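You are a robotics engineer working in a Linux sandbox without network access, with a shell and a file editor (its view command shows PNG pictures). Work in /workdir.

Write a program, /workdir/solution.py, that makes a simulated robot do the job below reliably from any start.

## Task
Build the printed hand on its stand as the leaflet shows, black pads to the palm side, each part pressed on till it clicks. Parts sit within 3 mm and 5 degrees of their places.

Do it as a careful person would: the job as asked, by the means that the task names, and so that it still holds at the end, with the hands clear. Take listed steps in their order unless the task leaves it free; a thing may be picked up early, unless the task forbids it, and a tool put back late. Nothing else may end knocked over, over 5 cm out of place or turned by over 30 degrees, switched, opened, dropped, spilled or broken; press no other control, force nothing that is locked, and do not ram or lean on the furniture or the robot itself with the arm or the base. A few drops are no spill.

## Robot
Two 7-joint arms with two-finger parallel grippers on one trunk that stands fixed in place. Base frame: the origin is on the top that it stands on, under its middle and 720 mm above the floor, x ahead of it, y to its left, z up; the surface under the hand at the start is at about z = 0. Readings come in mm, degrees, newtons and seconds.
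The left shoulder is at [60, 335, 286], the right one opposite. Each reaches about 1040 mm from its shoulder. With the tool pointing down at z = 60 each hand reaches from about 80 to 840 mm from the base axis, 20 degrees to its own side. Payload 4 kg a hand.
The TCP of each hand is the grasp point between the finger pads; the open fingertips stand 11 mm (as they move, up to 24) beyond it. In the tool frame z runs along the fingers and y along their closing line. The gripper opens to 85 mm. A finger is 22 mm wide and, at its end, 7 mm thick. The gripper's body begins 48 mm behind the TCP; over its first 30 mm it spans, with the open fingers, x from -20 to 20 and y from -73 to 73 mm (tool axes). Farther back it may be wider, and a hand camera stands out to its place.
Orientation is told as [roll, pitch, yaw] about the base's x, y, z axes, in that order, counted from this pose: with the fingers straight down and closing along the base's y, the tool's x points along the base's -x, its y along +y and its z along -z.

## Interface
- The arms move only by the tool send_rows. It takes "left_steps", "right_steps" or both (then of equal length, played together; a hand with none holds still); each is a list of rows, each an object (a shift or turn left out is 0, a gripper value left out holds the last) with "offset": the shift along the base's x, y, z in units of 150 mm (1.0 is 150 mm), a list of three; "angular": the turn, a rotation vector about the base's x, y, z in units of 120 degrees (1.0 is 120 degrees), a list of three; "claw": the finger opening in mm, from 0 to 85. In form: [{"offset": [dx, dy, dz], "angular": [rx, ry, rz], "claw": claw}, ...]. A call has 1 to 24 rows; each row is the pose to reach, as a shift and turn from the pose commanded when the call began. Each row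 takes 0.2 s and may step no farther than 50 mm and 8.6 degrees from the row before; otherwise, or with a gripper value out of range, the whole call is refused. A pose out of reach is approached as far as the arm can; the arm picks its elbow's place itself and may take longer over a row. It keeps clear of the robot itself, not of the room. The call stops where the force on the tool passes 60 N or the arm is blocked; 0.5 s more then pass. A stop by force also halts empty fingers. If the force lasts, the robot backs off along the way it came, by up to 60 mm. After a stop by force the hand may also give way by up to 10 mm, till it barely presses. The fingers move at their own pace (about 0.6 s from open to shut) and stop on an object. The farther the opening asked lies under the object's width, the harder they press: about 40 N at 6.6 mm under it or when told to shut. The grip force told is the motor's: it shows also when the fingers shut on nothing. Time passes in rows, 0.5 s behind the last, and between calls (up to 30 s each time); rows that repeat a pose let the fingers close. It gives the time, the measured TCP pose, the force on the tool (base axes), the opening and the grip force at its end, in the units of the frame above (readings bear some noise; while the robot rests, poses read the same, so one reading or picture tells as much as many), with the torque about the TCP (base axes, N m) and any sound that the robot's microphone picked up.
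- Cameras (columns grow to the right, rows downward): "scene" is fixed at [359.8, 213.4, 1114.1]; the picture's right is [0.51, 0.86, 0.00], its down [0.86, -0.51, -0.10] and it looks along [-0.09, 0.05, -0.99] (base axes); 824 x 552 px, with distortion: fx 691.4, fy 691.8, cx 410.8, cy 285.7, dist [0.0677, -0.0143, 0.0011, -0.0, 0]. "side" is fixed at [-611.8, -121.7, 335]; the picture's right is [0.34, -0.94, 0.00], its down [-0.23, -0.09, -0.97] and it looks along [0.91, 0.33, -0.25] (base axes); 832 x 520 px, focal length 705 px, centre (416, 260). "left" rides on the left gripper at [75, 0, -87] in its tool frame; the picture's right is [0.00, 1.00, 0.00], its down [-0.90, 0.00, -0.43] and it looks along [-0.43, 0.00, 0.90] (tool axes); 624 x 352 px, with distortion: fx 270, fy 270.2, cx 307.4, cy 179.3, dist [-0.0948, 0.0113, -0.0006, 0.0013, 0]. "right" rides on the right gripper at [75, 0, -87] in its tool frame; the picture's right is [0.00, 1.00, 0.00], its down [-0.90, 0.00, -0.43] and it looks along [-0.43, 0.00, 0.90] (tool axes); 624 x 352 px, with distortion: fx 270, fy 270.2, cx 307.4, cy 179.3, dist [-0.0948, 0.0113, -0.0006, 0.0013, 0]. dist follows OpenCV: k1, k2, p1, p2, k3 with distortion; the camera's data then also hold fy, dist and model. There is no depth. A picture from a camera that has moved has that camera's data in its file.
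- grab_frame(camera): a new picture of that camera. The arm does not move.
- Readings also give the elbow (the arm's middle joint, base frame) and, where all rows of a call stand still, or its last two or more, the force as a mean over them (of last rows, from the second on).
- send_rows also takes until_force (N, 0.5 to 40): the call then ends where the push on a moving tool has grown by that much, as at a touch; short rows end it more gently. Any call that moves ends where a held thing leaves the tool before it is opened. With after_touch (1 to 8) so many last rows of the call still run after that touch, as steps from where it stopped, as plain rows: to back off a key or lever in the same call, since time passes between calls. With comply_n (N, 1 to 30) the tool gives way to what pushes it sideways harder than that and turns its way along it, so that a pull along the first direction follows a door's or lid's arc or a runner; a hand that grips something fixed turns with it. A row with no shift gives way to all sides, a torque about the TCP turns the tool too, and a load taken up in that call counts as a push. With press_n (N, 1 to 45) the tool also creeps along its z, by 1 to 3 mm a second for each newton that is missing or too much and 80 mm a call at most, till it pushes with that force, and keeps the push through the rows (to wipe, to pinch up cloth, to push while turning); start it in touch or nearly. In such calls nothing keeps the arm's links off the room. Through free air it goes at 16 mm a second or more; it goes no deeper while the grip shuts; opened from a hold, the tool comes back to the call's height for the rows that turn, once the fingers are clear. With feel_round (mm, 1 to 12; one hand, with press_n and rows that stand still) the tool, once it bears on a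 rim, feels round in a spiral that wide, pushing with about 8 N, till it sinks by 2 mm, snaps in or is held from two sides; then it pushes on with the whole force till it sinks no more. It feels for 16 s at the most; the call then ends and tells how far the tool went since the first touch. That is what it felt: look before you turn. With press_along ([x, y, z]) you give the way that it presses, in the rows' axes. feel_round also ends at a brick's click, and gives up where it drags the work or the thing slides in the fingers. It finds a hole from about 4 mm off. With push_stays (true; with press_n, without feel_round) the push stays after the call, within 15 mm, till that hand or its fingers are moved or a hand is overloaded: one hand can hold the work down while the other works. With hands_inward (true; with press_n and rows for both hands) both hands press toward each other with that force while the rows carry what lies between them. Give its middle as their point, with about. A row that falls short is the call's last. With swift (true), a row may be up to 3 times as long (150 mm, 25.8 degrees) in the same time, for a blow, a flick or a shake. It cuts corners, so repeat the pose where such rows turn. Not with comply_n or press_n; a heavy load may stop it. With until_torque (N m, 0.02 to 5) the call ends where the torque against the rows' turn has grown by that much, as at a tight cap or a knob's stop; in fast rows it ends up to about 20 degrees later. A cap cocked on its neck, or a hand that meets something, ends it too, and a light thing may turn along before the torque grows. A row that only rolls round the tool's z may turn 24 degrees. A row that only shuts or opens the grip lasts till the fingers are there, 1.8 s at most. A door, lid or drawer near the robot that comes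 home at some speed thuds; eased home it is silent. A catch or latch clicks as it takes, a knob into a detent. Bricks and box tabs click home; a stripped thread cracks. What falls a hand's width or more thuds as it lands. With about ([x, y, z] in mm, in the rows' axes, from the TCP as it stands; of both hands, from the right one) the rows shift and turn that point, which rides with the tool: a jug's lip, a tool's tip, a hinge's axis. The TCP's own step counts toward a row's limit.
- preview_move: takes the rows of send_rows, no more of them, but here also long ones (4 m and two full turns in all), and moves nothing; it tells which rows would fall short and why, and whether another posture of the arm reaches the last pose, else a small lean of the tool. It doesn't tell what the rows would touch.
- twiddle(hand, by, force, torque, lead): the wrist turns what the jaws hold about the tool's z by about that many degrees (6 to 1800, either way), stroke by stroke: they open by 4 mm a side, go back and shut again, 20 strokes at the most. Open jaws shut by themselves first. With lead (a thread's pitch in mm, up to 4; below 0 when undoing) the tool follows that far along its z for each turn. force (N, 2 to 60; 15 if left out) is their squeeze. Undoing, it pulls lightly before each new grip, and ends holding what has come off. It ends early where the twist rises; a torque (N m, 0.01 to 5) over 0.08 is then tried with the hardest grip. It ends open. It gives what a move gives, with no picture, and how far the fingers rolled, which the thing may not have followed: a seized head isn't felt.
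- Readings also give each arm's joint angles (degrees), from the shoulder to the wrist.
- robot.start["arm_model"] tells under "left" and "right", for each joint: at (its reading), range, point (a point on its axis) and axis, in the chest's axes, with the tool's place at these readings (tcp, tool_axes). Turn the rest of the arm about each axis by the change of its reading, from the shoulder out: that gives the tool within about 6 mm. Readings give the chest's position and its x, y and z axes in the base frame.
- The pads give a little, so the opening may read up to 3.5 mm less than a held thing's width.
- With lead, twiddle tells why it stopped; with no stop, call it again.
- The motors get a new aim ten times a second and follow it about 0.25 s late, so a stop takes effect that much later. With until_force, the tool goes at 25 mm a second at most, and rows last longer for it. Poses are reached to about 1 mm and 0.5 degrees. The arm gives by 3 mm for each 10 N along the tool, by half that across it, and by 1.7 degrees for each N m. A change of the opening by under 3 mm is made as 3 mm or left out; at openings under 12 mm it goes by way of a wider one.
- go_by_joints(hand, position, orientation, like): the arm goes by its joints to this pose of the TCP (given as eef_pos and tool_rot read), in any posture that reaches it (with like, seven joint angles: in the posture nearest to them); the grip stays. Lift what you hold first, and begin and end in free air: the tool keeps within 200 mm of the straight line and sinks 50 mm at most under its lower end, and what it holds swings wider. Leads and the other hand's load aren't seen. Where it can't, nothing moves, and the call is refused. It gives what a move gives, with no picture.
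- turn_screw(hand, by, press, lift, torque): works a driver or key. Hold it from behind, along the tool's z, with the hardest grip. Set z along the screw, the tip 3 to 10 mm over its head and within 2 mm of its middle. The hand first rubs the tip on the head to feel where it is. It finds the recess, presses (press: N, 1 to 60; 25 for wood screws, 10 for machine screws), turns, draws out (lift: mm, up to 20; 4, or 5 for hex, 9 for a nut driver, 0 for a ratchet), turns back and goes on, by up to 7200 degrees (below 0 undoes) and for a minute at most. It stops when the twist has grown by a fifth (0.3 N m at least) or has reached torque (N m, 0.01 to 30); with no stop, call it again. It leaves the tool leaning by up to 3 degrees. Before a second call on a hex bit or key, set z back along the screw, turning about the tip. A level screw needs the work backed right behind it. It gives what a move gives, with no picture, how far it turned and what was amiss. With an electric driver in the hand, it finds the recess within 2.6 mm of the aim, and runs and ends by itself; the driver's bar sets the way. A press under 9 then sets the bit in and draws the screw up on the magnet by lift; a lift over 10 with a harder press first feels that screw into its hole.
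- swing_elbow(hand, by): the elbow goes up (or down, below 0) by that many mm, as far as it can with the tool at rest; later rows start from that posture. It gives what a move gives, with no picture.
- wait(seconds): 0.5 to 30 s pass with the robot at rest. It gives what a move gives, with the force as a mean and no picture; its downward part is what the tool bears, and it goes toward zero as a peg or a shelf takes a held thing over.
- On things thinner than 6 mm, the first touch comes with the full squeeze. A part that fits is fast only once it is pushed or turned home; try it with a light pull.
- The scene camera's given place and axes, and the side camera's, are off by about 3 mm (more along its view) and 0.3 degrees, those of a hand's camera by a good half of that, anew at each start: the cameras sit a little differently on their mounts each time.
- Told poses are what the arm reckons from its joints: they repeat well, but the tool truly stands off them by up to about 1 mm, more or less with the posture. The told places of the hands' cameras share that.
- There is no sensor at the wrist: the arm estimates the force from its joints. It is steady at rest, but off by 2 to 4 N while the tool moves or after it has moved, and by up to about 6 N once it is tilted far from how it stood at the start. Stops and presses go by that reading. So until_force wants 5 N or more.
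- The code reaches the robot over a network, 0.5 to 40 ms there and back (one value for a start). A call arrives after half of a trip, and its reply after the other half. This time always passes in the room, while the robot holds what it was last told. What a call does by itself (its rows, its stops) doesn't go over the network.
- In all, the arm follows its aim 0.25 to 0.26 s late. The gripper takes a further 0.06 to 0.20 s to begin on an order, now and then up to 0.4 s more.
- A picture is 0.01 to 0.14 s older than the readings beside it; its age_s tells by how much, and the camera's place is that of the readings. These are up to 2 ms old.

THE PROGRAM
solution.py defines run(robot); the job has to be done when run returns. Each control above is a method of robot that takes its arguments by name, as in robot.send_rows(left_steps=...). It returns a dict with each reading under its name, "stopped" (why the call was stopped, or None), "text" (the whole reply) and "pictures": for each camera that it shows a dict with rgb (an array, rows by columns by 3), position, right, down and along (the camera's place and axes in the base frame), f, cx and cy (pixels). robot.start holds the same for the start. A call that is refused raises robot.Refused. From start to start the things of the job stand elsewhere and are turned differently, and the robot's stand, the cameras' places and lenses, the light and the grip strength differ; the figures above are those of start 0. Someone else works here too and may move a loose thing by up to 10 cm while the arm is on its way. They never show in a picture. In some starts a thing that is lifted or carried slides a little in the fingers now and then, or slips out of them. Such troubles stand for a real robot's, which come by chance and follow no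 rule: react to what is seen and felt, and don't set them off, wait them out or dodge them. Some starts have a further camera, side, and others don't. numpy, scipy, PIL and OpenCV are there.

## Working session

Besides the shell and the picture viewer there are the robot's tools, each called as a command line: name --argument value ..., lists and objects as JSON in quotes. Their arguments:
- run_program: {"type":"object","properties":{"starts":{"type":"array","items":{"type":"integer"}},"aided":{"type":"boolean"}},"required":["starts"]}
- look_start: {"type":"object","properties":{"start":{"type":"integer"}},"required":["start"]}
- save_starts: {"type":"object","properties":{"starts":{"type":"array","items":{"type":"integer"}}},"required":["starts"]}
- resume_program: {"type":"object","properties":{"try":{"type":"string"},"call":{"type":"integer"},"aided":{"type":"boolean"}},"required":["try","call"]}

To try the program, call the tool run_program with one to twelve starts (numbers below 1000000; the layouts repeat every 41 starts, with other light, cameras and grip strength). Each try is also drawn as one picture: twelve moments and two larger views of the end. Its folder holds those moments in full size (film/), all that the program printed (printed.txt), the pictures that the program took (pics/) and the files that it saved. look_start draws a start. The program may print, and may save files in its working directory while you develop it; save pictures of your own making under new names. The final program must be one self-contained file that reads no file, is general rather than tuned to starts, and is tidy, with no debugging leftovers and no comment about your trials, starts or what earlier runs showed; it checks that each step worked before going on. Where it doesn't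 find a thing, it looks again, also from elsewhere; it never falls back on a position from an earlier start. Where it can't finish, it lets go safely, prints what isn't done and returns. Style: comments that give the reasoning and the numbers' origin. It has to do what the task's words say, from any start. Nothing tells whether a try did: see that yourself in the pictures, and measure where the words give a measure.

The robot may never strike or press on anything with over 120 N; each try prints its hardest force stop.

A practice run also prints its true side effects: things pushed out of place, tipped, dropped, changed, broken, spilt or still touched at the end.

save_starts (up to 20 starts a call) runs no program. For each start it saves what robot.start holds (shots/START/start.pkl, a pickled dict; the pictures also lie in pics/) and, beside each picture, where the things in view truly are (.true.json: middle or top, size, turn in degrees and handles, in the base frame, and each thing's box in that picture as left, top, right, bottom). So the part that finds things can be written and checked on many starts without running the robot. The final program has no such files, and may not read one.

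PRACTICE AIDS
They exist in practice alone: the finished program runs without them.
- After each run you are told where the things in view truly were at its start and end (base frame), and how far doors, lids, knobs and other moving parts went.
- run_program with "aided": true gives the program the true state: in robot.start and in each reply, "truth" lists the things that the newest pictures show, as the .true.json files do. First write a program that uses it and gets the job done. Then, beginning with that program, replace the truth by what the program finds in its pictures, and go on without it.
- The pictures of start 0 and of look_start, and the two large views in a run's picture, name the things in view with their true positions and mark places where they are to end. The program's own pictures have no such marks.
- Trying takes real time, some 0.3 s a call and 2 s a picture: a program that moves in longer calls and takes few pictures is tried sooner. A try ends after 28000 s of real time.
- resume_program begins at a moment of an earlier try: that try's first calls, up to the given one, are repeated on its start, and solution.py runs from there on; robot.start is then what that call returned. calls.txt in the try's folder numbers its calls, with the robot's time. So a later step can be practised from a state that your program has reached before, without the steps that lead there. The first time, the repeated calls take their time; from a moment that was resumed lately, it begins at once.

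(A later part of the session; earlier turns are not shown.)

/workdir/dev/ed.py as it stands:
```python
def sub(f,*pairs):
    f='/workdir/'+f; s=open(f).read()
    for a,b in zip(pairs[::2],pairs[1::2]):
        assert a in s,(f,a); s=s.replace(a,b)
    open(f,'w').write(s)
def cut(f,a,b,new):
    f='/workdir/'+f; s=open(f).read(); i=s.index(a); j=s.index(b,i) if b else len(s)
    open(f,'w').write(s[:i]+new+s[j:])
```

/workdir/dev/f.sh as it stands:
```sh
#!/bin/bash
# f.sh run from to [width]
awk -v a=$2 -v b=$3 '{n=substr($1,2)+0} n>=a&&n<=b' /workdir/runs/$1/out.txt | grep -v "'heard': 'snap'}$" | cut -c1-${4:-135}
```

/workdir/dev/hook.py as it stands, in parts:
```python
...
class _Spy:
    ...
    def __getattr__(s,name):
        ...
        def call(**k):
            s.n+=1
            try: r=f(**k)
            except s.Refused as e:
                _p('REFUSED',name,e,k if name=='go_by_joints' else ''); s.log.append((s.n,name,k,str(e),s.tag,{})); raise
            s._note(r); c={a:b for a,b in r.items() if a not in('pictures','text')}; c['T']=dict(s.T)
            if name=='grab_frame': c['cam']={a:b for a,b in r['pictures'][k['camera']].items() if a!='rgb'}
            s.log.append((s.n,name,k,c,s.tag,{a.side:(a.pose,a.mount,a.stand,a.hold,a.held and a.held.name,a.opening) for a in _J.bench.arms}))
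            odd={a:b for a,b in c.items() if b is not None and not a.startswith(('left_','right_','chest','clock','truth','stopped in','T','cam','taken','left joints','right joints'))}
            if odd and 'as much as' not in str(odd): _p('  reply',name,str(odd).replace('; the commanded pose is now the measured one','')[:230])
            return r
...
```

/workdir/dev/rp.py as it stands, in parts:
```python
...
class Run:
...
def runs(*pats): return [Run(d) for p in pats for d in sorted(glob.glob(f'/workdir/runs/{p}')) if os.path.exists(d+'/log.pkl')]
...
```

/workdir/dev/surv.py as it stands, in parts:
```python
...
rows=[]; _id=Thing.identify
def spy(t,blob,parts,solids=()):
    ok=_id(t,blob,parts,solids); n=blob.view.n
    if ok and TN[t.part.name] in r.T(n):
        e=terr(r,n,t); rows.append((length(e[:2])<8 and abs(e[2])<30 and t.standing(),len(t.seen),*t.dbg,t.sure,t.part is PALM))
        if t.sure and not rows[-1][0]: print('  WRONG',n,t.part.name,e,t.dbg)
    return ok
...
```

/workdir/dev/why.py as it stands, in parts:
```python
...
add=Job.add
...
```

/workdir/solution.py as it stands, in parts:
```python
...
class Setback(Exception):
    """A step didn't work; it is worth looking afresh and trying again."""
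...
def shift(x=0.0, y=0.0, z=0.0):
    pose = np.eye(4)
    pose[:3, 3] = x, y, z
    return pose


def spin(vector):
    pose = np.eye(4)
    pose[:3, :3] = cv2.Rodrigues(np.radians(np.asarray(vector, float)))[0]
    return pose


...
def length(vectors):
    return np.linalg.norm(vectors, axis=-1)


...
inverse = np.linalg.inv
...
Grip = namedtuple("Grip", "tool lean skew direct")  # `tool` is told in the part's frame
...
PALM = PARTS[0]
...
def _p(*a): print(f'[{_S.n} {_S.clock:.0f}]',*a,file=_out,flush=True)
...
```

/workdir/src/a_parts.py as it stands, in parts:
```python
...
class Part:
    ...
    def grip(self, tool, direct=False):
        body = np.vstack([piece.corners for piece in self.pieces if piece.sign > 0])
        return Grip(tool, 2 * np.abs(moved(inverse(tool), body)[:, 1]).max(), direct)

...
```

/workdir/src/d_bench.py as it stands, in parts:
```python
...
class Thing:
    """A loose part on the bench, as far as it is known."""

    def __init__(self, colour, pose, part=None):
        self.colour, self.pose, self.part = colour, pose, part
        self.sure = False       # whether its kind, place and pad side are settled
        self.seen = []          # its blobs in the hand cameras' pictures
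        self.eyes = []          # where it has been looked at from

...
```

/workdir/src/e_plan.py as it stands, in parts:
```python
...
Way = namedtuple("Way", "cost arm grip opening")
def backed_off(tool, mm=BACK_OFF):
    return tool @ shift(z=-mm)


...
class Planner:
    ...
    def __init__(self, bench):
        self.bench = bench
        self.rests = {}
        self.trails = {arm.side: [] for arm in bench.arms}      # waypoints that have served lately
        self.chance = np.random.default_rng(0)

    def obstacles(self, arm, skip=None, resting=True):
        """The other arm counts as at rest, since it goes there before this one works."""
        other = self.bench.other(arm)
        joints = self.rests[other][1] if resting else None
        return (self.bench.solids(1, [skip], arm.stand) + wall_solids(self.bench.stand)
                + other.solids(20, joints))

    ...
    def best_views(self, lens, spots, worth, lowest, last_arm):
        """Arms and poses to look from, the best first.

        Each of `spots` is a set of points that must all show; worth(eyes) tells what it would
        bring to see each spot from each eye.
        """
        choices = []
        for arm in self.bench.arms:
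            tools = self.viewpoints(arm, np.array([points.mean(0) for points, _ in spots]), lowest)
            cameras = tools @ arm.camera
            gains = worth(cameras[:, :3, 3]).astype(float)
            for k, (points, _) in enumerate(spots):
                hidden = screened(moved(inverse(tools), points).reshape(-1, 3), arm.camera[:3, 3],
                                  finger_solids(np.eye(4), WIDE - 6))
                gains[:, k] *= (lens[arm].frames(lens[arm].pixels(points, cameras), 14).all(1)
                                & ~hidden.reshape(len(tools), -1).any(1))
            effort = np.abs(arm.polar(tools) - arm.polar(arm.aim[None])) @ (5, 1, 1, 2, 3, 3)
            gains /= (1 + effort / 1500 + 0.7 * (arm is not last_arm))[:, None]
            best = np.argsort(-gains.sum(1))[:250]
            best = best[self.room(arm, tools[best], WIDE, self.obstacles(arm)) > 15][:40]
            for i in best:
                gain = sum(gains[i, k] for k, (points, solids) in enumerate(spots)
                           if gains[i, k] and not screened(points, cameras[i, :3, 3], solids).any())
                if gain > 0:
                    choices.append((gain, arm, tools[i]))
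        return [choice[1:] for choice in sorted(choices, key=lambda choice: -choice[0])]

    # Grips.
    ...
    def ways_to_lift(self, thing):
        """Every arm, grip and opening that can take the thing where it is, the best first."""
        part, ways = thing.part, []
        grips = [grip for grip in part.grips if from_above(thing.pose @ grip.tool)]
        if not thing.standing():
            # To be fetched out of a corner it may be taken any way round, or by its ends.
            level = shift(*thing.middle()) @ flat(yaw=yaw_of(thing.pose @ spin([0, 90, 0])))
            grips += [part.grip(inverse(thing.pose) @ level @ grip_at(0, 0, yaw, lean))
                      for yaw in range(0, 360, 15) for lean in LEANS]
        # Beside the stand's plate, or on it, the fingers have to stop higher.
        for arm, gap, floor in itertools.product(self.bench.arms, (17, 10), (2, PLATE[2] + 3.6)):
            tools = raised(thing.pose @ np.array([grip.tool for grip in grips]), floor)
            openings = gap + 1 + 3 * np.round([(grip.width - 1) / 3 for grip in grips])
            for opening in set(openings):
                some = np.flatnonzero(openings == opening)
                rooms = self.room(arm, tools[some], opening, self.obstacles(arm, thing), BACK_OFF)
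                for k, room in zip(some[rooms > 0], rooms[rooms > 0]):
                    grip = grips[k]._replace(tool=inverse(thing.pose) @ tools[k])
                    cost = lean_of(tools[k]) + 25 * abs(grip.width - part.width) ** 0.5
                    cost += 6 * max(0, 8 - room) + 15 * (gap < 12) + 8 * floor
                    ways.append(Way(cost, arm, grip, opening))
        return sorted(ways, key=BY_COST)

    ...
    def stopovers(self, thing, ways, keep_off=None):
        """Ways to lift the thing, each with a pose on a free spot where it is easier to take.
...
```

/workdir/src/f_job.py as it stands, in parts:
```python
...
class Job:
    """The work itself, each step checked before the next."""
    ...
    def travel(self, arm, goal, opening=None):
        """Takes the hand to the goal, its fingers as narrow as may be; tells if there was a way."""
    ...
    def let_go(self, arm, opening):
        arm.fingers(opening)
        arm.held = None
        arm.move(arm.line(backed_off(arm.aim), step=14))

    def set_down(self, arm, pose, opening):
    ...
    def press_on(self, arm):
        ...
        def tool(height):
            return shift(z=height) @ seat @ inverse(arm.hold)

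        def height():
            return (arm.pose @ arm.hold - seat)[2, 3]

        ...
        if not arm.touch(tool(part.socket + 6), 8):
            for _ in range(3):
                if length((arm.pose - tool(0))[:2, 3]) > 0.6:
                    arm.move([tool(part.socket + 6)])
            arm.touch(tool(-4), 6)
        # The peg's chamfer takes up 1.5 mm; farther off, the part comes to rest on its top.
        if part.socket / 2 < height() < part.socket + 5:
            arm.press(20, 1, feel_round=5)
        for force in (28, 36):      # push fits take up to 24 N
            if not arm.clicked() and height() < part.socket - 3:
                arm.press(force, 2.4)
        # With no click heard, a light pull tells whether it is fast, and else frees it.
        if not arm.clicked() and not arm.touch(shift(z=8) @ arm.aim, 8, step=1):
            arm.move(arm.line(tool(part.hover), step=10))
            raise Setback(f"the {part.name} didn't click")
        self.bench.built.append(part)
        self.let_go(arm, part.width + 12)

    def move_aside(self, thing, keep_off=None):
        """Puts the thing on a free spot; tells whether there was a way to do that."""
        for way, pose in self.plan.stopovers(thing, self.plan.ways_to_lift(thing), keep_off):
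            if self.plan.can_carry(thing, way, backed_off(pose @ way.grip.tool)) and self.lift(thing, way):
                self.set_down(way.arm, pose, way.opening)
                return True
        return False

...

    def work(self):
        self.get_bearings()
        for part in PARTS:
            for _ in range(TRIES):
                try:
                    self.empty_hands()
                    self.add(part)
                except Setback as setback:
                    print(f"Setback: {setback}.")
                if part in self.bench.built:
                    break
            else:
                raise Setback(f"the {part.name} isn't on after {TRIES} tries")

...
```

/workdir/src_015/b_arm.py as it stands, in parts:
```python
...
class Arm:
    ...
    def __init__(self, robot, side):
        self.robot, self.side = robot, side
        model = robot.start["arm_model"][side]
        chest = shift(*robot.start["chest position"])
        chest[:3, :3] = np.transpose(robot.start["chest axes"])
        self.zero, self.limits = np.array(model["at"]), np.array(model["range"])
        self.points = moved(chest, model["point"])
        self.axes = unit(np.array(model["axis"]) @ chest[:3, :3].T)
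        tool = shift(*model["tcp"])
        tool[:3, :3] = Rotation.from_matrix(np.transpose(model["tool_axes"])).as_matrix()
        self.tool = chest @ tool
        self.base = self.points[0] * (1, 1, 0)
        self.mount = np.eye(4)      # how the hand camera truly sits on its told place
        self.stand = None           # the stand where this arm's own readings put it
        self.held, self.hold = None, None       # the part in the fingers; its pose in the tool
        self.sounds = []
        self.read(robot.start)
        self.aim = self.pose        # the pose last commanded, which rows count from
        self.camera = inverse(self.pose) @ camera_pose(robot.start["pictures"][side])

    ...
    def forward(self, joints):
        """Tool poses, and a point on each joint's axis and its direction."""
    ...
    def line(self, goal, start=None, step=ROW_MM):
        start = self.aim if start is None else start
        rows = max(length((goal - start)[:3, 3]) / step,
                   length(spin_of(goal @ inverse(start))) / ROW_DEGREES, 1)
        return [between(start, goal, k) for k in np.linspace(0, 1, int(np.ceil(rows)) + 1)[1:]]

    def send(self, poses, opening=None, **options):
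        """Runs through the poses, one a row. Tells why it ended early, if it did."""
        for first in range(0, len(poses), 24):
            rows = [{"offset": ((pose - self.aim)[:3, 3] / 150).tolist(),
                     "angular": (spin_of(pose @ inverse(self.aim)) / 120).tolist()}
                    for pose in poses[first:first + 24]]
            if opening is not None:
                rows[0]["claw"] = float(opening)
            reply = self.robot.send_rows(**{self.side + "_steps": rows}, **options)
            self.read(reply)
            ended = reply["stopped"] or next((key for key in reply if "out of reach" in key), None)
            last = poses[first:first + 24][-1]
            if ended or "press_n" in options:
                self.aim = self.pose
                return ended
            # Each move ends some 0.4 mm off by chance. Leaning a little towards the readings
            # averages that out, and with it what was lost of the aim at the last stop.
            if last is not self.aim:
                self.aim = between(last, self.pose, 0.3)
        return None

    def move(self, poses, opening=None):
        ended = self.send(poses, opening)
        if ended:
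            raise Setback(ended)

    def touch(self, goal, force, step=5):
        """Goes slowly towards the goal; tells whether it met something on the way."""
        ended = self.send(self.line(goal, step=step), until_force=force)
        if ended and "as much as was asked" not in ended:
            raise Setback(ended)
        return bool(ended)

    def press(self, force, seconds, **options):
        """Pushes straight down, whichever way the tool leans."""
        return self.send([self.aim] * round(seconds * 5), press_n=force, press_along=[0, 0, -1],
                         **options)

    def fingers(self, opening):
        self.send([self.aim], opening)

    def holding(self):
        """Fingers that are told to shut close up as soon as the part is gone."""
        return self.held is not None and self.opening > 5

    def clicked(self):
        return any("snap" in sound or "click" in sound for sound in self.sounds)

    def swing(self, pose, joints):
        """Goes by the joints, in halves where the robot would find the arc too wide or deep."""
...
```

```bash
cd /workdir && export OMP_NUM_THREADS=1 OPENBLAS_NUM_THREADS=1; cat > dev/t1.py <<'E'
from rp import *
for R in runs('015*','014*'):
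    for e in R.log:
        if isinstance(e[3],dict) and 'pop' in str(e[3].get('heard')):
            s='left' if 'left_steps' in e[2] else 'right'
            for x in R.log[e[0]-3:e[0]]:
                print(R.name,x[0],{k:v for k,v in x[2].items() if 'steps' not in k and k!='press_along'},round(x[2][s+'_steps'][-1]['offset'][2]*150),x[3][s+'_eef_pos'],x[3][s+'_wrist_force'],x[3].get('heard'),str(x[3]['stopped'])[:30])
E
cd dev; python t1.py
```

```text
015_28 470 {'press_n': 36} 0 [217.0, 82.3, 209.0] [-3.1, 6.3, 35.1] None None
015_28 471 {'until_force': 8} 8 [216.8, 82.6, 208.7] [-1.7, 3.3, 16.4] None None
015_28 472 {} 58 [217.4, 85.6, 262.8] [0.0, 1.3, 0.2] pop, pop None
015_5 492 {'press_n': 36} 0 [267.8, -168.0, 209.2] [-7.3, -2.4, 35.4] None None
015_5 493 {'until_force': 8} 8 [267.4, -168.0, 209.1] [-2.7, -0.2, 15.8] None None
015_5 494 {} 56 [266.4, -164.8, 258.8] [0.4, -1.0, -0.3] pop None
015_9 347 {'press_n': 36} 0 [273.0, 179.5, 202.5] [0.0, -13.4, 35.6] None None
015_9 348 {'until_force': 8} 8 [272.8, 179.4, 202.4] [2.3, -10.0, 23.1] None None
015_9 349 {} 54 [268.8, 180.1, 243.4] [0.2, -0.2, -0.2] pop, pop, thud None
```

```bash
cd /workdir && export OMP_NUM_THREADS=1 OPENBLAS_NUM_THREADS=1; cat > dev/t1.py <<'E'
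from rp import *
R=Run('015_start1'); c=0
for e in R.log:
    if isinstance(e[3],dict) and e[2].get('press_n')==28:
        c+=1
        if c not in(1,2,14): continue
        s='left' if 'left_steps' in e[2] else 'right'
        for x in R.log[e[0]-2:e[0]+2]:
            print(R.name,x[0],{k:v for k,v in x[2].items() if 'steps' not in k and k!='press_along'},round(x[2][s+'_steps'][-1]['offset'][2]*150),x[3][s+'_eef_pos'],x[3][s+'_wrist_force'],x[3].get('heard'),str(x[3]['stopped'])[:30])
print({k:v for k,v in e[3].items() if k!='T' and k!='truth' and 'joint' not in k}.keys())
E
cd dev; python t1.py
```

```text
015_1 100 {'until_force': 6} -25 [295.6, 200.1, 111.8] [1.7, -1.6, 0.5] None stopped in row 5 (left hand): 
015_1 101 {'press_n': 28} 0 [294.7, 200.2, 110.1] [-1.5, 0.4, 25.9] snap None
015_1 102 {} 0 [294.7, 200.2, 110.0] [2.7, -1.8, 0.4] None None
015_1 103 {} 55 [295.0, 200.3, 155.8] [0.0, 0.6, -3.0] None None
015_1 215 {'until_force': 6} -20 [303.3, 208.2, 153.7] [1.4, -0.3, 1.5] None stopped in row 4 (left hand): 
015_1 216 {'press_n': 28} 0 [303.2, 208.3, 152.6] [-5.7, 1.1, 28.2] snap None
015_1 217 {} 0 [303.1, 208.4, 152.6] [1.8, 0.1, 1.1] None None
015_1 218 {} 55 [303.2, 209.0, 197.9] [2.2, -1.1, -2.1] None None
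dict_keys(['stopped', 'clock', 'left_eef_pos', 'left_tool_rot', 'left_wrist_force', 'left_ft_torque', 'left_grip_width', 'left_grip_force', 'left_elbow', 'right_eef_pos', 'right_tool_rot', 'right_wrist_force', 'right_ft_torque', 'right_grip_width', 'right_grip_force', 'right_elbow', 'chest position', 'chest axes'])
```

```bash
cd /workdir && export OMP_NUM_THREADS=1 OPENBLAS_NUM_THREADS=1; python - <<'E'
import sys; sys.path.insert(0,'dev')
from ed import *
sub('src/e_plan.py',"25 * abs(grip.width - part.width) ** 0.5","25 * max(0, grip.width - part.width - 1) ** 0.5")
sub('src/b_arm.py','''            if ended or "press_n" in options:
                self.aim = self.pose
                return ended
''','''            if ended or "press_n" in options:
                self.aim = self.pose
                return ended
            if length((last - self.pose)[:3, 3]) > 4:   # after a press, the arm's give is lost
                last = self.pose
''')
cut('src/f_job.py','''        for force in (28, 36):''','    def move_aside','''        if not arm.clicked() and height() > part.socket - 3:
            arm.move(arm.line(tool(part.hover), step=10))
            raise Setback(f"the {part.name} doesn't go onto its peg")
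        for force in (28, 36):      # push fits take up to 24 N
            if not arm.clicked():
                arm.press(force, 2.4)
        # One that is jammed would pull those under it apart; let go, it rights itself.
        self.let_go(arm, part.width + 12)
        if not arm.clicked():
            self.bench.things.append(Thing(part.colour, seat, part, sure=True))
            raise Setback(f"the {part.name} didn't click")
        self.bench.built.append(part)

''')
sub('src/d_bench.py','''    def __init__(self, colour, pose, part=None):''','''    def __init__(self, colour, pose, part=None, sure=False):''',"self.sure = False       #","self.sure = sure        #")
cut('src/f_job.py','''        for arm in self.bench.arms:
            if arm.held:
                arm.fingers(0)''','    def work(','''        for arm in self.bench.arms:
            part, pose = arm.held, arm.pose @ arm.hold
            if not part:
                continue
            arm.fingers(0)
            if not arm.holding():
                arm.held, seat = None, arm.stand @ part.seat
                if length((pose - seat)[:2, 3]) < 5:    # it may have dropped onto its peg
                    self.bench.things.append(Thing(part.colour, seat, part, sure=True))
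                continue
            way = Way(0, arm, Grip(inverse(arm.hold), arm.opening, False), arm.opening + 17)
            for _, spot in self.plan.stopovers(Thing(part.colour, pose, part), [way]):
                if self.travel(arm, backed_off(spot @ way.grip.tool)):
                    self.set_down(arm, spot, way.opening)
                    break
            else:
                arm.touch(shift(z=-arm.aim[2, 3]) @ arm.aim, 6)
                self.let_go(arm, way.opening)

''')
sub('src/b_arm.py',"self.held, self.hold = None, None       #","self.held, self.hold = None, np.eye(4)  #")
E
cat dev/build.py; cat > dev/drop.py <<'E'
# ---- forced drops (practice only)
_carry=Job.carry; _dropped=set()
def _carry2(j,arm,pose):
    g=np.random.default_rng(_S.n); part=arm.held
    if _S.tag=='press_on' and part not in _dropped and (part is PALM)==_PALM and (_PALM or g.uniform()<0.45):
        _dropped.add(part); goal=pose@inverse(arm.hold)
        if g.uniform()<0.2 and not _PALM: _carry(j,arm,pose); arm.move(arm.line(shift(z=-g.uniform(0,45))@pose@inverse(arm.hold)))
        else:
            route=j.plan.route(arm,goal,j.plan.obstacles(arm,resting=False)); k=g.integers(len(route))
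            for p,q in route[:k]: arm.swing(p,q)
            q=arm.joints+g.uniform(0.1,0.85)*(route[k][1]-arm.joints); arm.swing(arm.forward(q[None])[0][0]@spin([0,g.uniform(-8,8),0]),q)
        arm.fingers(part.width+10); arm.fingers(0); _p('DROPPED',part.name,arm.pose[:3,3]); raise Setback('dropped')
    _carry(j,arm,pose)
Job.carry=_carry2
_survey=Job.survey
def _survey2(j,part):
    try: return _survey(j,part)
    except Setback as e:
        if 'to be found' in str(e): raise RuntimeError(e)
        raise
Job.survey=_survey2
E
python dev/build.py hook; (echo "_PALM=False"; cat dev/drop.py) >> solution.py; sed -i 's/print(f"Setback: {setback}.")/pass/' solution.py; python dev/why.py 26 33 | cut -c1-200; sed -i 's/def spy(t,blob,parts,solids=()):/def spy(t,blob,guess,limit):/; s/ok=_id(t,blob,parts,solids); n=blob.view.n/ok=_id(t,blob,guess,limit); n=getattr(blob,"view",blob).n; t.dbg=0,0/' dev/surv.py; python dev/surv.py 015_start26 015_start1 | cut -c1-200 | head -4
```

```text
import sys,glob,os
os.chdir('/workdir')
def text(): return '\n\n'.join(open(f).read().rstrip('\n')+'\n' for f in sorted(glob.glob('src/*.py')))
if __name__=='__main__':
    t=text()
    for extra in sys.argv[1:]: t+='\n\n'+open(f'dev/{extra}.py').read()
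    open('solution.py','w').write(t); compile(t,'solution.py','exec'); print(t.count('\n'),'lines')
1837 lines
26 built 15 t=710 J103 cpu=77 l> r15> l15> ls> r15s> l45> l58> l! l! l! r15s> l>
33 built 15 t=526 J63 cpu=31 r15> l30> l15> l30s>
015_26 sure 15 [2.42 2.36 6.3 ] unsure [] lost [] 21
015_1 sure 15 [2.16 1.83 3.48] unsure [] lost [] 37
ok one 17 cost [0.0, 0.0, 0.0, 0.0] margin [0.0, 0.0, 0.0, 0.0]
ok more 72 cost [0.0, 0.0, 0.0, 0.0] margin [0.0, 0.0, 0.0, 0.0]
```

run_program --starts '[26,33,7,10,11,13]' --aided true

```text
start 26: the program ran to its end; ended at 1672 s after 753 calls; force stops 1, the hardest at 80 N; side effects: none; picture: runs/016_start26/film.png
truly, at the start (base frame, mm): white palm middle [273.0, 470.0, 47.0], turned -55.0 degrees; long yellow link middle [90.0, -196.0, 21.0], turned -116.0 degrees; long green link middle [531.0, 383.0, 25.0], turned -37.0 degrees; long blue link middle [165.0, 81.0, 26.0], turned -34.0 degrees; long orange link middle [128.0, -134.0, 24.0], turned -127.0 degrees; red thumb link middle [353.0, 179.0, 22.0], turned -137.0 degrees; short yellow link middle [218.0, 329.0, 16.0], turned 90.0 degrees; short green link middle [229.0, 32.0, 18.0], turned -75.0 degrees; short blue link middle [13.0, -248.0, 19.0], turned 45.0 degrees; short orange link middle [16.0, -150.0, 18.0], turned -65.0 degrees; red thumb tip middle [-57.0, -123.0, 15.0], turned -155.0 degrees; yellow fingertip middle [-98.0, 16.0, 12.0], turned -149.0 degrees; green fingertip middle [131.0, 241.0, 13.0], turned 42.0 degrees; blue fingertip middle [326.0, 106.0, 13.0], turned -123.0 degrees; orange fingertip middle [155.0, -46.0, 13.0], turned -105.0 degrees; leaflet middle [433.0, -20.0, 133.0], turned -141.0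 degrees
truly, at the end (base frame, mm): white palm middle [214.0, 120.0, 73.0], turned -135.0 degrees; long yellow link middle [249.0, 154.0, 131.0], turned -135.0 degrees; long green link middle [232.0, 138.0, 135.0], turned -135.0 degrees; long blue link middle [216.0, 121.0, 136.0], turned -135.0 degrees; long orange link middle [199.0, 104.0, 134.0], turned -135.0 degrees; red thumb link middle [179.0, 85.0, 88.0], turned -135.0 degrees; short yellow link middle [144.0, 296.0, 9.0], turned 139.0 degrees; short green link middle [232.0, 138.0, 167.0], turned -135.0 degrees; short blue link middle [216.0, 121.0, 171.0], turned -135.0 degrees; short orange link middle [199.0, 104.0, 166.0], turned -135.0 degrees; red thumb tip middle [179.0, 85.0, 115.0], turned -135.0 degrees; yellow fingertip middle [249.0, 154.0, 153.0], turned -134.0 degrees; green fingertip middle [110.0, 252.0, 13.0], turned 69.0 degrees; blue fingertip middle [326.0, 106.0, 13.0], turned -123.0 degrees; orange fingertip middle [155.0, -46.0, 13.0], turned -105.0 degrees; leaflet middle [433.0, -20.0, 133.0], turned -141.0 degrees
Stopped: the yellow fingertip isn't on after 12 tries.
Not pressed on: yellow fingertip, orange fingertip, green fingertip, blue fingertip.
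built 11 clock 1672.2 real 2770 cpu 673

start 33: the program ran to its end; ended at 1734 s after 804 calls; force stops 0; side effects: none; picture: runs/016_start33/film.png
truly, at the start (base frame, mm): white palm middle [197.0, -21.0, 47.0], turned -125.0 degrees; long yellow link middle [425.0, -579.0, 21.0], turned 129.0 degrees; long green link middle [210.0, -95.0, 25.0], turned 67.0 degrees; long blue link middle [376.0, -343.0, 26.0], turned -7.0 degrees; long orange link middle [589.0, -472.0, 24.0], turned 21.0 degrees; red thumb link middle [250.0, -389.0, 22.0], turned -26.0 degrees; short yellow link middle [211.0, -361.0, 16.0], turned 119.0 degrees; short green link middle [467.0, -298.0, 18.0], turned -95.0 degrees; short blue link middle [277.0, -533.0, 19.0], turned -164.0 degrees; short orange link middle [513.0, -546.0, 18.0], turned 111.0 degrees; red thumb tip middle [406.0, -247.0, 15.0], turned 115.0 degrees; yellow fingertip middle [361.0, -429.0, 12.0], turned -64.0 degrees; green fingertip middle [114.0, -192.0, 13.0], turned -74.0 degrees; blue fingertip middle [75.0, 13.0, 13.0], turned 139.0 degrees; orange fingertip middle [62.0, -84.0, 13.0], turned -15.0 degrees; leaflet middle [528.0, -156.0, 133.0], turned -49.0 degrees
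truly, at the end (base frame, mm): white palm middle [305.0, -281.0, 73.0], turned -45.0 degrees; long yellow link middle [270.0, -246.0, 131.0], turned -45.0 degrees; long green link middle [287.0, -262.0, 135.0], turned -45.0 degrees; long blue link middle [303.0, -279.0, 136.0], turned -45.0 degrees; long orange link middle [320.0, -296.0, 134.0], turned -45.0 degrees; red thumb link middle [340.0, -316.0, 88.0], turned -45.0 degrees; short yellow link middle [270.0, -246.0, 157.0], turned -46.0 degrees; short green link middle [287.0, -262.0, 167.0], turned -46.0 degrees; short blue link middle [303.0, -279.0, 171.0], turned -45.0 degrees; short orange link middle [320.0, -296.0, 166.0], turned -45.0 degrees; red thumb tip middle [340.0, -316.0, 115.0], turned -44.0 degrees; yellow fingertip middle [270.0, -246.0, 174.0], turned -46.0 degrees; green fingertip middle [287.0, -262.0, 188.0], turned -45.0 degrees; blue fingertip middle [303.0, -279.0, 193.0], turned -45.0 degrees; orange fingertip middle [320.0, -296.0, 186.0], turned -45.0 degrees
The hand is built.
built 15 clock 1733.6 real 2358 cpu 251

start 7: the program ran to its end; ended at 1238 s after 658 calls; force stops 0; side effects: none; picture: runs/016_start7/film.png
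truly, at the start (base frame, mm): white palm middle [183.0, 169.0, 47.0], turned -11.0 degrees; long yellow link middle [387.0, -148.0, 21.0], turned -128.0 degrees; long green link middle [441.0, 110.0, 25.0], turned -4.0 degrees; long blue link middle [316.0, -385.0, 26.0], turned -146.0 degrees; long orange link middle [77.0, -461.0, 24.0], turned -163.0 degrees; red thumb link middle [196.0, -45.0, 22.0], turned -148.0 degrees; short yellow link middle [239.0, -258.0, 16.0], turned 43.0 degrees; short green link middle [82.0, -527.0, 18.0], turned 95.0 degrees; short blue link middle [272.0, -631.0, 19.0], turned -177.0 degrees; short orange link middle [250.0, -393.0, 18.0], turned -106.0 degrees; red thumb tip middle [324.0, -486.0, 15.0], turned 161.0 degrees; yellow fingertip middle [220.0, -487.0, 12.0], turned -87.0 degrees; green fingertip middle [199.0, 14.0, 13.0], turned 65.0 degrees; blue fingertip middle [267.0, 8.0, 13.0], turned -62.0 degrees; orange fingertip middle [361.0, 54.0, 13.0], turned -48.0 degrees; leaflet middle [560.0, -149.0, 133.0], turned -98.0 degrees
truly, at the end (base frame, mm): white palm middle [267.0, -164.0, 73.0], turned -90.0 degrees; long yellow link middle [267.0, -115.0, 131.0], turned -90.0 degrees; long green link middle [267.0, -138.0, 135.0], turned -90.0 degrees; long blue link middle [267.0, -162.0, 136.0], turned -90.0 degrees; long orange link middle [267.0, -185.0, 134.0], turned -90.0 degrees; red thumb link middle [267.0, -214.0, 88.0], turned -90.0 degrees; short yellow link middle [267.0, -115.0, 157.0], turned -90.0 degrees; short green link middle [267.0, -138.0, 167.0], turned -90.0 degrees; short blue link middle [267.0, -162.0, 171.0], turned -90.0 degrees; short orange link middle [267.0, -185.0,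 166.0], turned -90.0 degrees; red thumb tip middle [267.0, -214.0, 115.0], turned -91.0 degrees; yellow fingertip middle [267.0, -115.0, 174.0], turned -90.0 degrees; green fingertip middle [267.0, -138.0, 188.0], turned -90.0 degrees; blue fingertip middle [267.0, -162.0, 193.0], turned -89.0 degrees; orange fingertip middle [267.0, -185.0, 186.0], turned -90.0 degrees
The hand is built.
built 15 clock 1237.6 real 1745 cpu 151

start 10: the program ran to its end; ended at 1649 s after 849 calls; force stops 0; side effects: none; picture: runs/016_start10/film.png
truly, at the start (base frame, mm): white palm middle [83.0, 692.0, 47.0], turned 10.0 degrees; long yellow link middle [175.0, 318.0, 21.0], turned 52.0 degrees; long green link middle [338.0, 286.0, 25.0], turned -154.0 degrees; long blue link middle [63.0, 164.0, 26.0], turned 39.0 degrees; long orange link middle [300.0, 32.0, 24.0], turned -57.0 degrees; red thumb link middle [143.0, 263.0, 22.0], turned -34.0 degrees; short yellow link middle [295.0, 118.0, 16.0], turned 102.0 degrees; short green link middle [254.0, -14.0, 18.0], turned 100.0 degrees; short blue link middle [259.0, -238.0, 19.0], turned -84.0 degrees; short orange link middle [194.0, 72.0, 18.0], turned 138.0 degrees; red thumb tip middle [214.0, -128.0, 15.0], turned -10.0 degrees; yellow fingertip middle [4.0, 78.0, 12.0], turned -33.0 degrees; green fingertip middle [281.0, 595.0, 13.0], turned 5.0 degrees; blue fingertip middle [127.0, 138.0, 13.0], turned 168.0 degrees; orange fingertip middle [241.0, 61.0, 13.0], turned 163.0 degrees; leaflet middle [510.0, 138.0, 133.0], turned -84.0 degrees
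truly, at the end (base frame, mm): white palm middle [217.0, 186.0, 73.0], turned -90.0 degrees; long yellow link middle [217.0, 235.0, 131.0], turned -89.0 degrees; long green link middle [217.0, 212.0, 135.0], turned -90.0 degrees; long blue link middle [217.0, 188.0, 136.0], turned -90.0 degrees; long orange link middle [217.0, 165.0, 134.0], turned -90.0 degrees; red thumb link middle [217.0, 136.0, 88.0], turned -90.0 degrees; short yellow link middle [217.0, 235.0, 157.0], turned -90.0 degrees; short green link middle [217.0, 212.0, 167.0], turned -90.0 degrees; short blue link middle [217.0, 188.0, 171.0], turned -90.0 degrees; short orange link middle [217.0, 165.0, 166.0], turned -90.0 degrees; red thumb tip middle [217.0, 136.0, 115.0], turned -91.0 degrees; yellow fingertip middle [217.0, 235.0, 174.0], turned -89.0 degrees; green fingertip middle [217.0, 212.0, 188.0], turned -91.0 degrees; blue fingertip middle [185.0, 184.0, 21.0], turned -54.0 degrees; orange fingertip middle [217.0, 165.0, 186.0], turned -90.0 degrees
Stopped: the blue fingertip isn't on after 12 tries.
Not pressed on: blue fingertip.
built 14 clock 1649.2 real 2342 cpu 218

start 11: the program ran to its end; ended at 1435 s after 729 calls; force stops 0; side effects: none; picture: runs/016_start11/film.png
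truly, at the start (base frame, mm): white palm middle [283.0, 530.0, 47.0], turned -168.0 degrees; long yellow link middle [503.0, 10.0, 21.0], turned 93.0 degrees; long green link middle [385.0, 295.0, 25.0], turned -16.0 degrees; long blue link middle [257.0, 35.0, 26.0], turned 78.0 degrees; long orange link middle [228.0, -134.0, 24.0], turned -78.0 degrees; red thumb link middle [370.0, 246.0, 22.0], turned -104.0 degrees; short yellow link middle [168.0, 252.0, 16.0], turned -177.0 degrees; short green link middle [265.0, -242.0, 18.0], turned -141.0 degrees; short blue link middle [317.0, 36.0, 19.0], turned 34.0 degrees; short orange link middle [159.0, 328.0, 18.0], turned 99.0 degrees; red thumb tip middle [179.0, 151.0, 15.0], turned 10.0 degrees; yellow fingertip middle [181.0, -187.0, 12.0], turned 56.0 degrees; green fingertip middle [108.0, 219.0, 13.0], turned -41.0 degrees; blue fingertip middle [252.0, 366.0, 13.0], turned 88.0 degrees; orange fingertip middle [324.0, 312.0, 13.0], turned 153.0 degrees; leaflet middle [547.0, 290.0, 133.0], turned -89.0 degrees
truly, at the end (base frame, mm): white palm middle [267.0, 186.0, 73.0], turned -90.0 degrees; long yellow link middle [267.0, 235.0, 131.0], turned -90.0 degrees; long green link middle [267.0, 212.0, 135.0], turned -91.0 degrees; long blue link middle [267.0, 188.0, 136.0], turned -90.0 degrees; long orange link middle [267.0, 165.0, 134.0], turned -90.0 degrees; red thumb link middle [267.0, 136.0, 88.0], turned -90.0 degrees; short yellow link middle [267.0, 235.0, 157.0], turned -90.0 degrees; short green link middle [267.0, 212.0, 167.0], turned -91.0 degrees; short blue link middle [267.0, 188.0, 171.0], turned -90.0 degrees; short orange link middle [267.0, 165.0, 166.0], turned -90.0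 degrees; red thumb tip middle [267.0, 136.0, 115.0], turned -90.0 degrees; yellow fingertip middle [267.0, 235.0, 174.0], turned -90.0 degrees; green fingertip middle [267.0, 212.0, 188.0], turned -91.0 degrees; blue fingertip middle [267.0, 188.0, 193.0], turned -90.0 degrees; orange fingertip middle [267.0, 165.0, 186.0], turned -90.0 degrees
The hand is built.
built 15 clock 1435.1 real 1956 cpu 171

start 13: the program ran to its end; ended at 13 s after 9 calls; force stops 0; side effects: none; picture: runs/016_start13/film.png
truly, at the start (base frame, mm): white palm middle [153.0, -190.0, 47.0], turned -58.0 degrees; long yellow link middle [429.0, -548.0, 21.0], turned 7.0 degrees; long green link middle [91.0, -46.0, 25.0], turned -134.0 degrees; long blue link middle [394.0, -492.0, 26.0], turned -2.0 degrees; long orange link middle [470.0, -280.0, 24.0], turned 14.0 degrees; red thumb link middle [371.0, -358.0, 22.0], turned -68.0 degrees; short yellow link middle [285.0, -130.0, 16.0], turned -178.0 degrees; short green link middle [590.0, -429.0, 18.0], turned -11.0 degrees; short blue link middle [364.0, -434.0, 19.0], turned -149.0 degrees; short orange link middle [564.0, -519.0, 18.0], turned -56.0 degrees; red thumb tip middle [495.0, -483.0, 15.0], turned 117.0 degrees; yellow fingertip middle [480.0, -388.0, 12.0], turned 57.0 degrees; green fingertip middle [390.0, -204.0, 13.0], turned -75.0 degrees; blue fingertip middle [303.0, -387.0, 13.0], turned -86.0 degrees; orange fingertip middle [209.0, 129.0, 13.0], turned 120.0 degrees; leaflet middle [481.0, -40.0, 133.0], turned -36.0 degrees
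truly, at the end (base frame, mm): white palm middle [153.0, -190.0, 47.0], turned -58.0 degrees; long yellow link middle [429.0, -548.0, 21.0], turned 7.0 degrees; long green link middle [91.0, -46.0, 25.0], turned -134.0 degrees; long blue link middle [394.0, -492.0, 26.0], turned -2.0 degrees; long orange link middle [470.0, -280.0, 24.0], turned 14.0 degrees; red thumb link middle [371.0, -358.0, 22.0], turned -68.0 degrees; short yellow link middle [285.0, -130.0, 16.0], turned -178.0 degrees; short green link middle [590.0, -429.0, 18.0], turned -11.0 degrees; short blue link middle [364.0, -434.0, 19.0], turned -149.0 degrees; short orange link middle [564.0, -519.0, 18.0], turned -56.0 degrees; red thumb tip middle [495.0, -483.0, 15.0], turned 117.0 degrees; yellow fingertip middle [480.0, -388.0, 12.0], turned 57.0 degrees; green fingertip middle [390.0, -204.0, 13.0], turned -75.0 degrees; blue fingertip middle [303.0, -387.0, 13.0], turned -86.0 degrees; orange fingertip middle [209.0, 129.0, 13.0], turned 120.0 degrees; leaflet middle [481.0, -40.0, 133.0], turned -36.0 degrees
Stopped: the left arm finds no way to its rest.
Not pressed on: palm, thumb link, thumb tip, long yellow link, long orange link, long green link, long blue link, short yellow link, short orange link, short green link, short blue link, yellow fingertip, orange fingertip, green fingertip, blue fingertip.
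built 0 clock 13.4 real 26 cpu 5
```

```bash
cd /workdir && for s in 26 10 33 7 11; do echo == $s; grep "SETBACK\|pop\|DROPPED\|stopped" runs/016_start$s/out.txt | grep -v "SETBACK dropped" | sed 's/SETBACK the //; s/DROPPED/D/' | cut -c1-110 | head -26; done
```

```text
== 26
[103 312]   reply go_by_joints {'stopped': 'stopped (left hand): the held thing left the tool', 'stopped (left
[103 312] SETBACK stopped (left hand): the held thing left the tool; the commanded pose is now the measured on
[224 524]   reply send_rows {'stopped': 'stopped in row 5 (left hand): it sank and bears again, or is held fro
[258 580]   reply send_rows {'stopped': 'stopped in row 5 (left hand): it sank and bears again, or is held fro
[311 678]   reply send_rows {'stopped': 'stopped in row 5 (right hand): it sank and bears again, or is held fr
[327 712] D short orange link [151.  -38.  187.5]
[331 717]   reply go_by_joints {'stopped': 'stopped (left hand): the force on the tool passed its limit at 80 
[331 717] SETBACK stopped (left hand): the force on the tool passed its limit at 80 N (the readings are from a
[422 887]   reply send_rows {'stopped': 'stopped in row 5 (left hand): it sank and bears again, or is held fro
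[461 962] D short blue link [196.8  91.4 233.4]
[527 1121] yellow fingertip can't be gripped where it is
[585 1327] D yellow fingertip [248.8 153.6 250.5]
[601 1351]   reply send_rows {'stopped': 'stopped in row 5 (left hand): it sank and bears again, or is held fr
[605 1360] yellow fingertip didn't click
[614 1370]   reply send_rows {'heard': 'pop', 'stops so far': '1, the hardest at 80 N'}
[623 1385] yellow fingertip didn't click
[627 1388] yellow fingertip isn't where it was
[671 1480] yellow fingertip didn't click
[675 1483] yellow fingertip isn't where it was
[752 1670] yellow fingertip didn't click
== 10
[100 243]   reply go_by_joints {'stopped': 'stopped (right hand): the held thing left the tool', 'stopped (rig
[100 243] SETBACK stopped (right hand): the held thing left the tool; the commanded pose is now the measured o
[163 342] D thumb link [217.6 137.7 167.3]
[173 352] fingers didn't close squarely on the thumb link
[271 561]   reply go_by_joints {'stopped': 'stopped (right hand): the held thing left the tool', 'stopped (rig
[271 561] SETBACK stopped (right hand): the held thing left the tool; the commanded pose is now the measured o
[339 698]   reply send_rows {'stopped': 'stopped in row 5 (right hand): it sank and bears again, or is held fr
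[352 715] D long orange link [252.9 132.2 177.7]
[398 805]   reply send_rows {'stopped': 'stopped in row 5 (right hand): it sank and bears again, or is held fr
[431 856] D long blue link [218.2 189.7 219.7]
[441 867] fingers didn't close squarely on the long blue link
[502 994]   reply send_rows {'stopped': 'stopped in row 5 (left hand): it sank and bears again, or is held fro
[537 1055] D short orange link [216.8 165.1 241.3]
[566 1102] D short green link [249.2 154.9 218. ]
[658 1282]   reply send_rows {'stopped': 'stopped in row 5 (left hand): it sank and bears again, or is held fr
[697 1350]   reply send_rows {'stopped': 'stopped in row 5 (right hand): it sank and bears again, or is held f
[715 1383]   reply send_rows {'stopped': 'stopped in row 5 (right hand): it sank and bears again, or is held f
[730 1407] D green fingertip [339.3 491.2 133.4]
[770 1482] D blue fingertip [185.4 183.2 240.3]
[777 1494] blue fingertip can't be gripped where it is
[786 1511] blue fingertip can't be gripped where it is
[795 1537] blue fingertip can't be gripped where it is
[800 1546] blue fingertip can't be gripped where it is
[807 1558] blue fingertip can't be gripped where it is
[815 1576] blue fingertip can't be gripped where it is
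[823 1590] blue fingertip can't be gripped where it is
== 33
[190 536] D thumb tip [ 379.9 -283.5  139. ]
[214 595] thumb tip isn't where it was
[366 937]   reply send_rows {'stopped': 'stopped in row 5 (right hand): it sank and bears again, or is held fr
[400 984] D long blue link [ 332.9 -308.   260.5]
[512 1202] short green link isn't where it was
[526 1229] D short green link [ 416.1 -274.9  158.3]
[594 1331] D short blue link [ 323.  -538.4  129.8]
[692 1513] D orange fingertip [ 240.4 -105.2  127.7]
== 7
[94 235] D thumb link [232.2 -44.5 117. ]
[116 277] SETBACK no clear way for the thumb link
[181 394]   reply send_rows {'stopped': 'stopped in row 5 (right hand): it sank and bears again, or is held fr
[365 696] D short green link [ 269.7 -517.   120.7]
[421 802] D short blue link [ 362.3 -502.3  135.6]
[515 979] D orange fingertip [358.7  24.8 116.4]
[553 1039] D green fingertip [ 217.7 -132.1  279.7]
[633 1198] blue fingertip isn't where it was
== 11
[112 280]   reply send_rows {'stopped': 'stopped in row 5 (right hand): it sank and bears again, or is held fr
[131 318]   reply send_rows {'stopped': 'stopped in row 5 (right hand): it sank and bears again, or is held fr
[147 340] D long orange link [268.7 166.  187.7]
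[152 344] long orange link isn't where it was
[245 530] D long green link [345.1 250.2 152.3]
[306 635]   reply send_rows {'stopped': 'stopped in row 5 (left hand): it sank and bears again, or is held fro
[394 800] D short orange link [243.6 276.9 219.5]
[445 895] short green link isn't where it was
[463 929] D short green link [379.9  12.3 241.9]
[503 1002]   reply send_rows {'stopped': 'stopped in row 5 (left hand): it sank and bears again, or is held fr
[516 1023] D yellow fingertip [309.3  24.3 204.9]
[550 1087] D orange fingertip [288.8 180.3 233.5]
[668 1320] D green fingertip [267.6 212.  229.8]
[684 1351]   reply send_rows {'stopped': 'stopped in row 5 (right hand): it sank and bears again, or is held f
```

View /workdir/runs/016_start13/film.png

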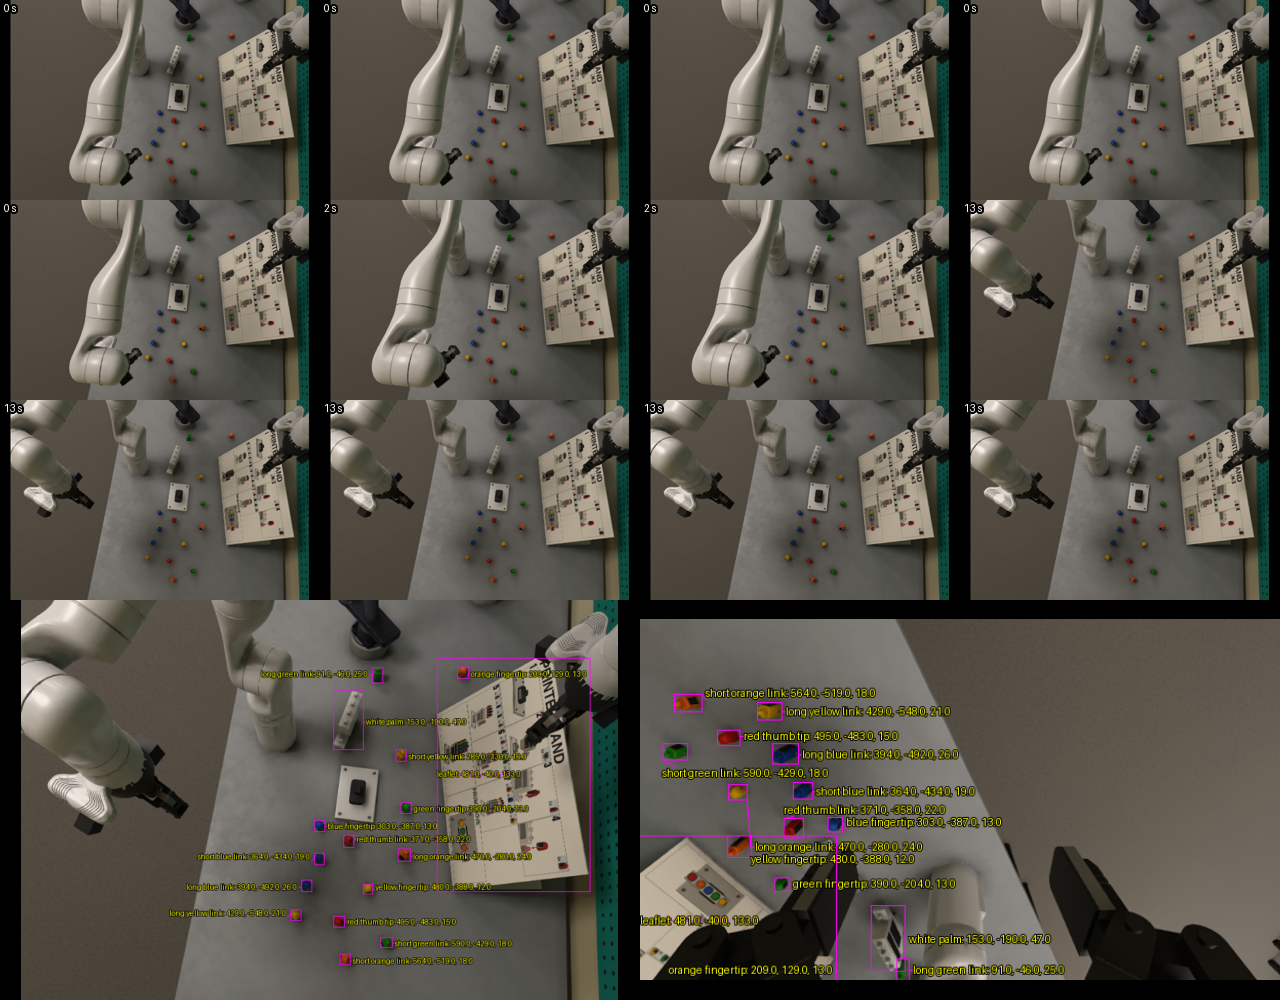

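```bash
cd /workdir && export OMP_NUM_THREADS=1 OPENBLAS_NUM_THREADS=1; sed -i "s/if odd and 'as much as' not in str(odd)/odd.pop('stops so far',0)\n            if odd and 'as much as' not in str(odd) and 'it sank' not in str(odd)/" dev/hook.py; dev/f.sh 016_start26 96 112 110; dev/f.sh 016_start10 96 104 110;  dev/f.sh 016_start26 318 340 200 | grep -v "stops so far': '1, the hardest at 80 N'}"; cat > dev/t1.py <<'E'
from rp import *
R=Run('016_start26')
for e in R.log[323:335]:
    print(e[0],e[1],e[4],e[2].get('hand'),np.round(e[2].get('position',0)),np.round(e[2].get('like',0)),e[3].get('left_eef_pos'),np.round(e[3].get('left_joint angles',0)),e[3].get('left_grip_width'))
print(R.e(331)[3]['stopped'],R.e(331)[3]['left_tool_rot'],R.e(331)[3].get('heard'))
E
cd dev; python t1.py
```

```text
[98 306] recheck err[0.6 0.1 0. ] yaw-0 tilt0/0 0.18
[100 309] recheck err[-0.2 -0.2  0. ] yaw-0 tilt0/0 0.46
[102 311] lift True palm left lean0/0 wid26 open42.0 cost19 w14.4
[103 312]   reply go_by_joints {'stopped': 'stopped (left hand): the held thing left the tool', 'stopped (left
[103 312] SETBACK stopped (left hand): the held thing left the tool; the commanded pose is now the measured on
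[108 320] search None 342 w2?265,481 sure 14+0
[110 325] inspect True left  sure 15+0
[110 325]     thumb link err[-1.3  1.2  0. ] yaw-0 tilt0/0 4
[110 325]     long orange link err[1.4 2.2 0. ] yaw0 tilt0/0 3
[110 325]     short orange link err[ 1.  -2.  -0.5] yaw-3 tilt0/0 3
[110 325]     orange fingertip err[ 4.1  1.4 -0.5] yaw1 tilt0/0 2
[110 325]     long yellow link err[ 2.6  1.3 -0.5] yaw-1 tilt0/0 4
[110 325]     short green link err[ 1.6 -0.8  0. ] yaw1 tilt0/0 10
[110 325]     green fingertip err[ 0.4  1.5 -0.5] yaw0 tilt0/0 11
[110 325]     short blue link err[-4.3 -0.7  0. ] yaw5 tilt0/0 3
[110 325]     blue fingertip err[0.7 2.7 0. ] yaw-1 tilt0/0 8
[110 325]     short yellow link err[-1.9  1.3 -0.5] yaw-1 tilt0/0 6
[110 325]     long green link err[ 1.7 -0.7 -0.5] yaw-1 tilt0/0 3
[110 325]     thumb tip err[ 0.5  0.9 -0.5] yaw-3 tilt0/0 3
[110 325]     yellow fingertip err[ 0.   1.6 -0.5] yaw2 tilt0/0 3
[110 325]     long blue link err[-0.6 -0.2  0. ] yaw1 tilt0/0 2
[110 325]     palm err[1.9 0.9 0. ] yaw-0 tilt0/0 2
[110 325] survey palm  sure 15+0
[97 239] recheck err[-0.8  0.6  0. ] yaw1 tilt0/0 0.16
[99 241] lift True thumb link right lean15/15 wid22 open39.0 cost69 w22.0
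[100 243]   reply go_by_joints {'stopped': 'stopped (right hand): the held thing left the tool', 'stopped (rig
[100 243] SETBACK stopped (right hand): the held thing left the tool; the commanded pose is now the measured o
[320 701] recheck err[-0.2 -0.2 -0.5] yaw-0 tilt0/0 0.20
[322 704] recheck err[-0.4 -0.1 -0.5] yaw-1 tilt0/0 0.15
[324 706] lift True short orange link left lean0/0 wid19 open36.0 cost35 w18.3
[326 711]   reply send_rows {'heard': 'thud'}
[327 712] DROPPED short orange link [151.  -38.  187.5]
[327 712] SETBACK dropped
[331 717]   reply go_by_joints {'stopped': 'stopped (left hand): the force on the tool passed its limit at 80 N (the readings are from after the stop)', 'stops so far': '1, the hardest at 80 N', 'stop
[331 717] SETBACK stopped (left hand): the force on the tool passed its limit at 80 N (the readings are from after the stop); the commanded pose is now the measured one
[336 724] inspect True left o6?146,213 sure 6+8
[339 729] inspect True left  sure 7+8
[339 729] survey short orange link  sure 7+8
324 send_rows lift None 0 0 [15.9, -149.4, 84.2] [ 95.  38.   0.  97.  -0.  45. -30.] 18.3
325 go_by_joints press_on left [151. -38. 187.] [ 75.  18.  -0. 109.  -0.  53.  26.] [150.9, -38.1, 188.0] [ 74.  20.  -4. 107.   3.  56.  22.] 18.3
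326 send_rows press_on None 0 0 [151.0, -38.0, 187.5] [ 74.  20.  -4. 107.   3.  56.  23.] 28.4
327 send_rows press_on None 0 0 [151.0, -38.0, 187.5] [ 74.  20.  -4. 107.   3.  56.  23.] 0.0
328 send_rows empty_hands None 0 0 [151.0, -37.8, 187.3] [ 74.  20.  -4. 107.   3.  56.  23.] 0.0
329 grab_frame survey None 0 0 None 0 None
330 go_by_joints inspect left [127.  58. 232.] [ 76.   4.  -1. 118.   1.  61.  24.] [127.2, 58.3, 232.7] [ 76.   3.  -0. 118.   1.  61.  24.] 0.0
331 go_by_joints inspect left [180.  85. 119.] [105.  22.  11. 135.  40.  40.  38.] [169.3, 79.0, 153.8] [100.  16.   6. 130.  32.  48.  37.] 5.2
332 grab_frame survey None 0 0 None 0 None
333 go_by_joints inspect left [193.  84. 361.] [ 61.  -4.  -0. 101.  -0.  84.  22.] [193.4, 83.9, 361.7] [ 59.  -4.  -2. 101.  -0.  84.  22.] 0.0
334 go_by_joints inspect left [175. 255. 146.] [ 22.  18.  -0. 132.  -5.  60.  -5.] [174.7, 254.9, 145.8] [ 22.  18.  -1. 132.  -5.  60.  -6.] 0.0
335 send_rows inspect None 0 0 [174.7, 255.1, 145.5] [ 21.  18.  -1. 132.  -5.  60.  -6.] 84.8
stopped (left hand): the force on the tool passed its limit at 80 N (the readings are from after the stop); the commanded pose is now the measured one [-4.6, -26.2, 26.1] None
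```

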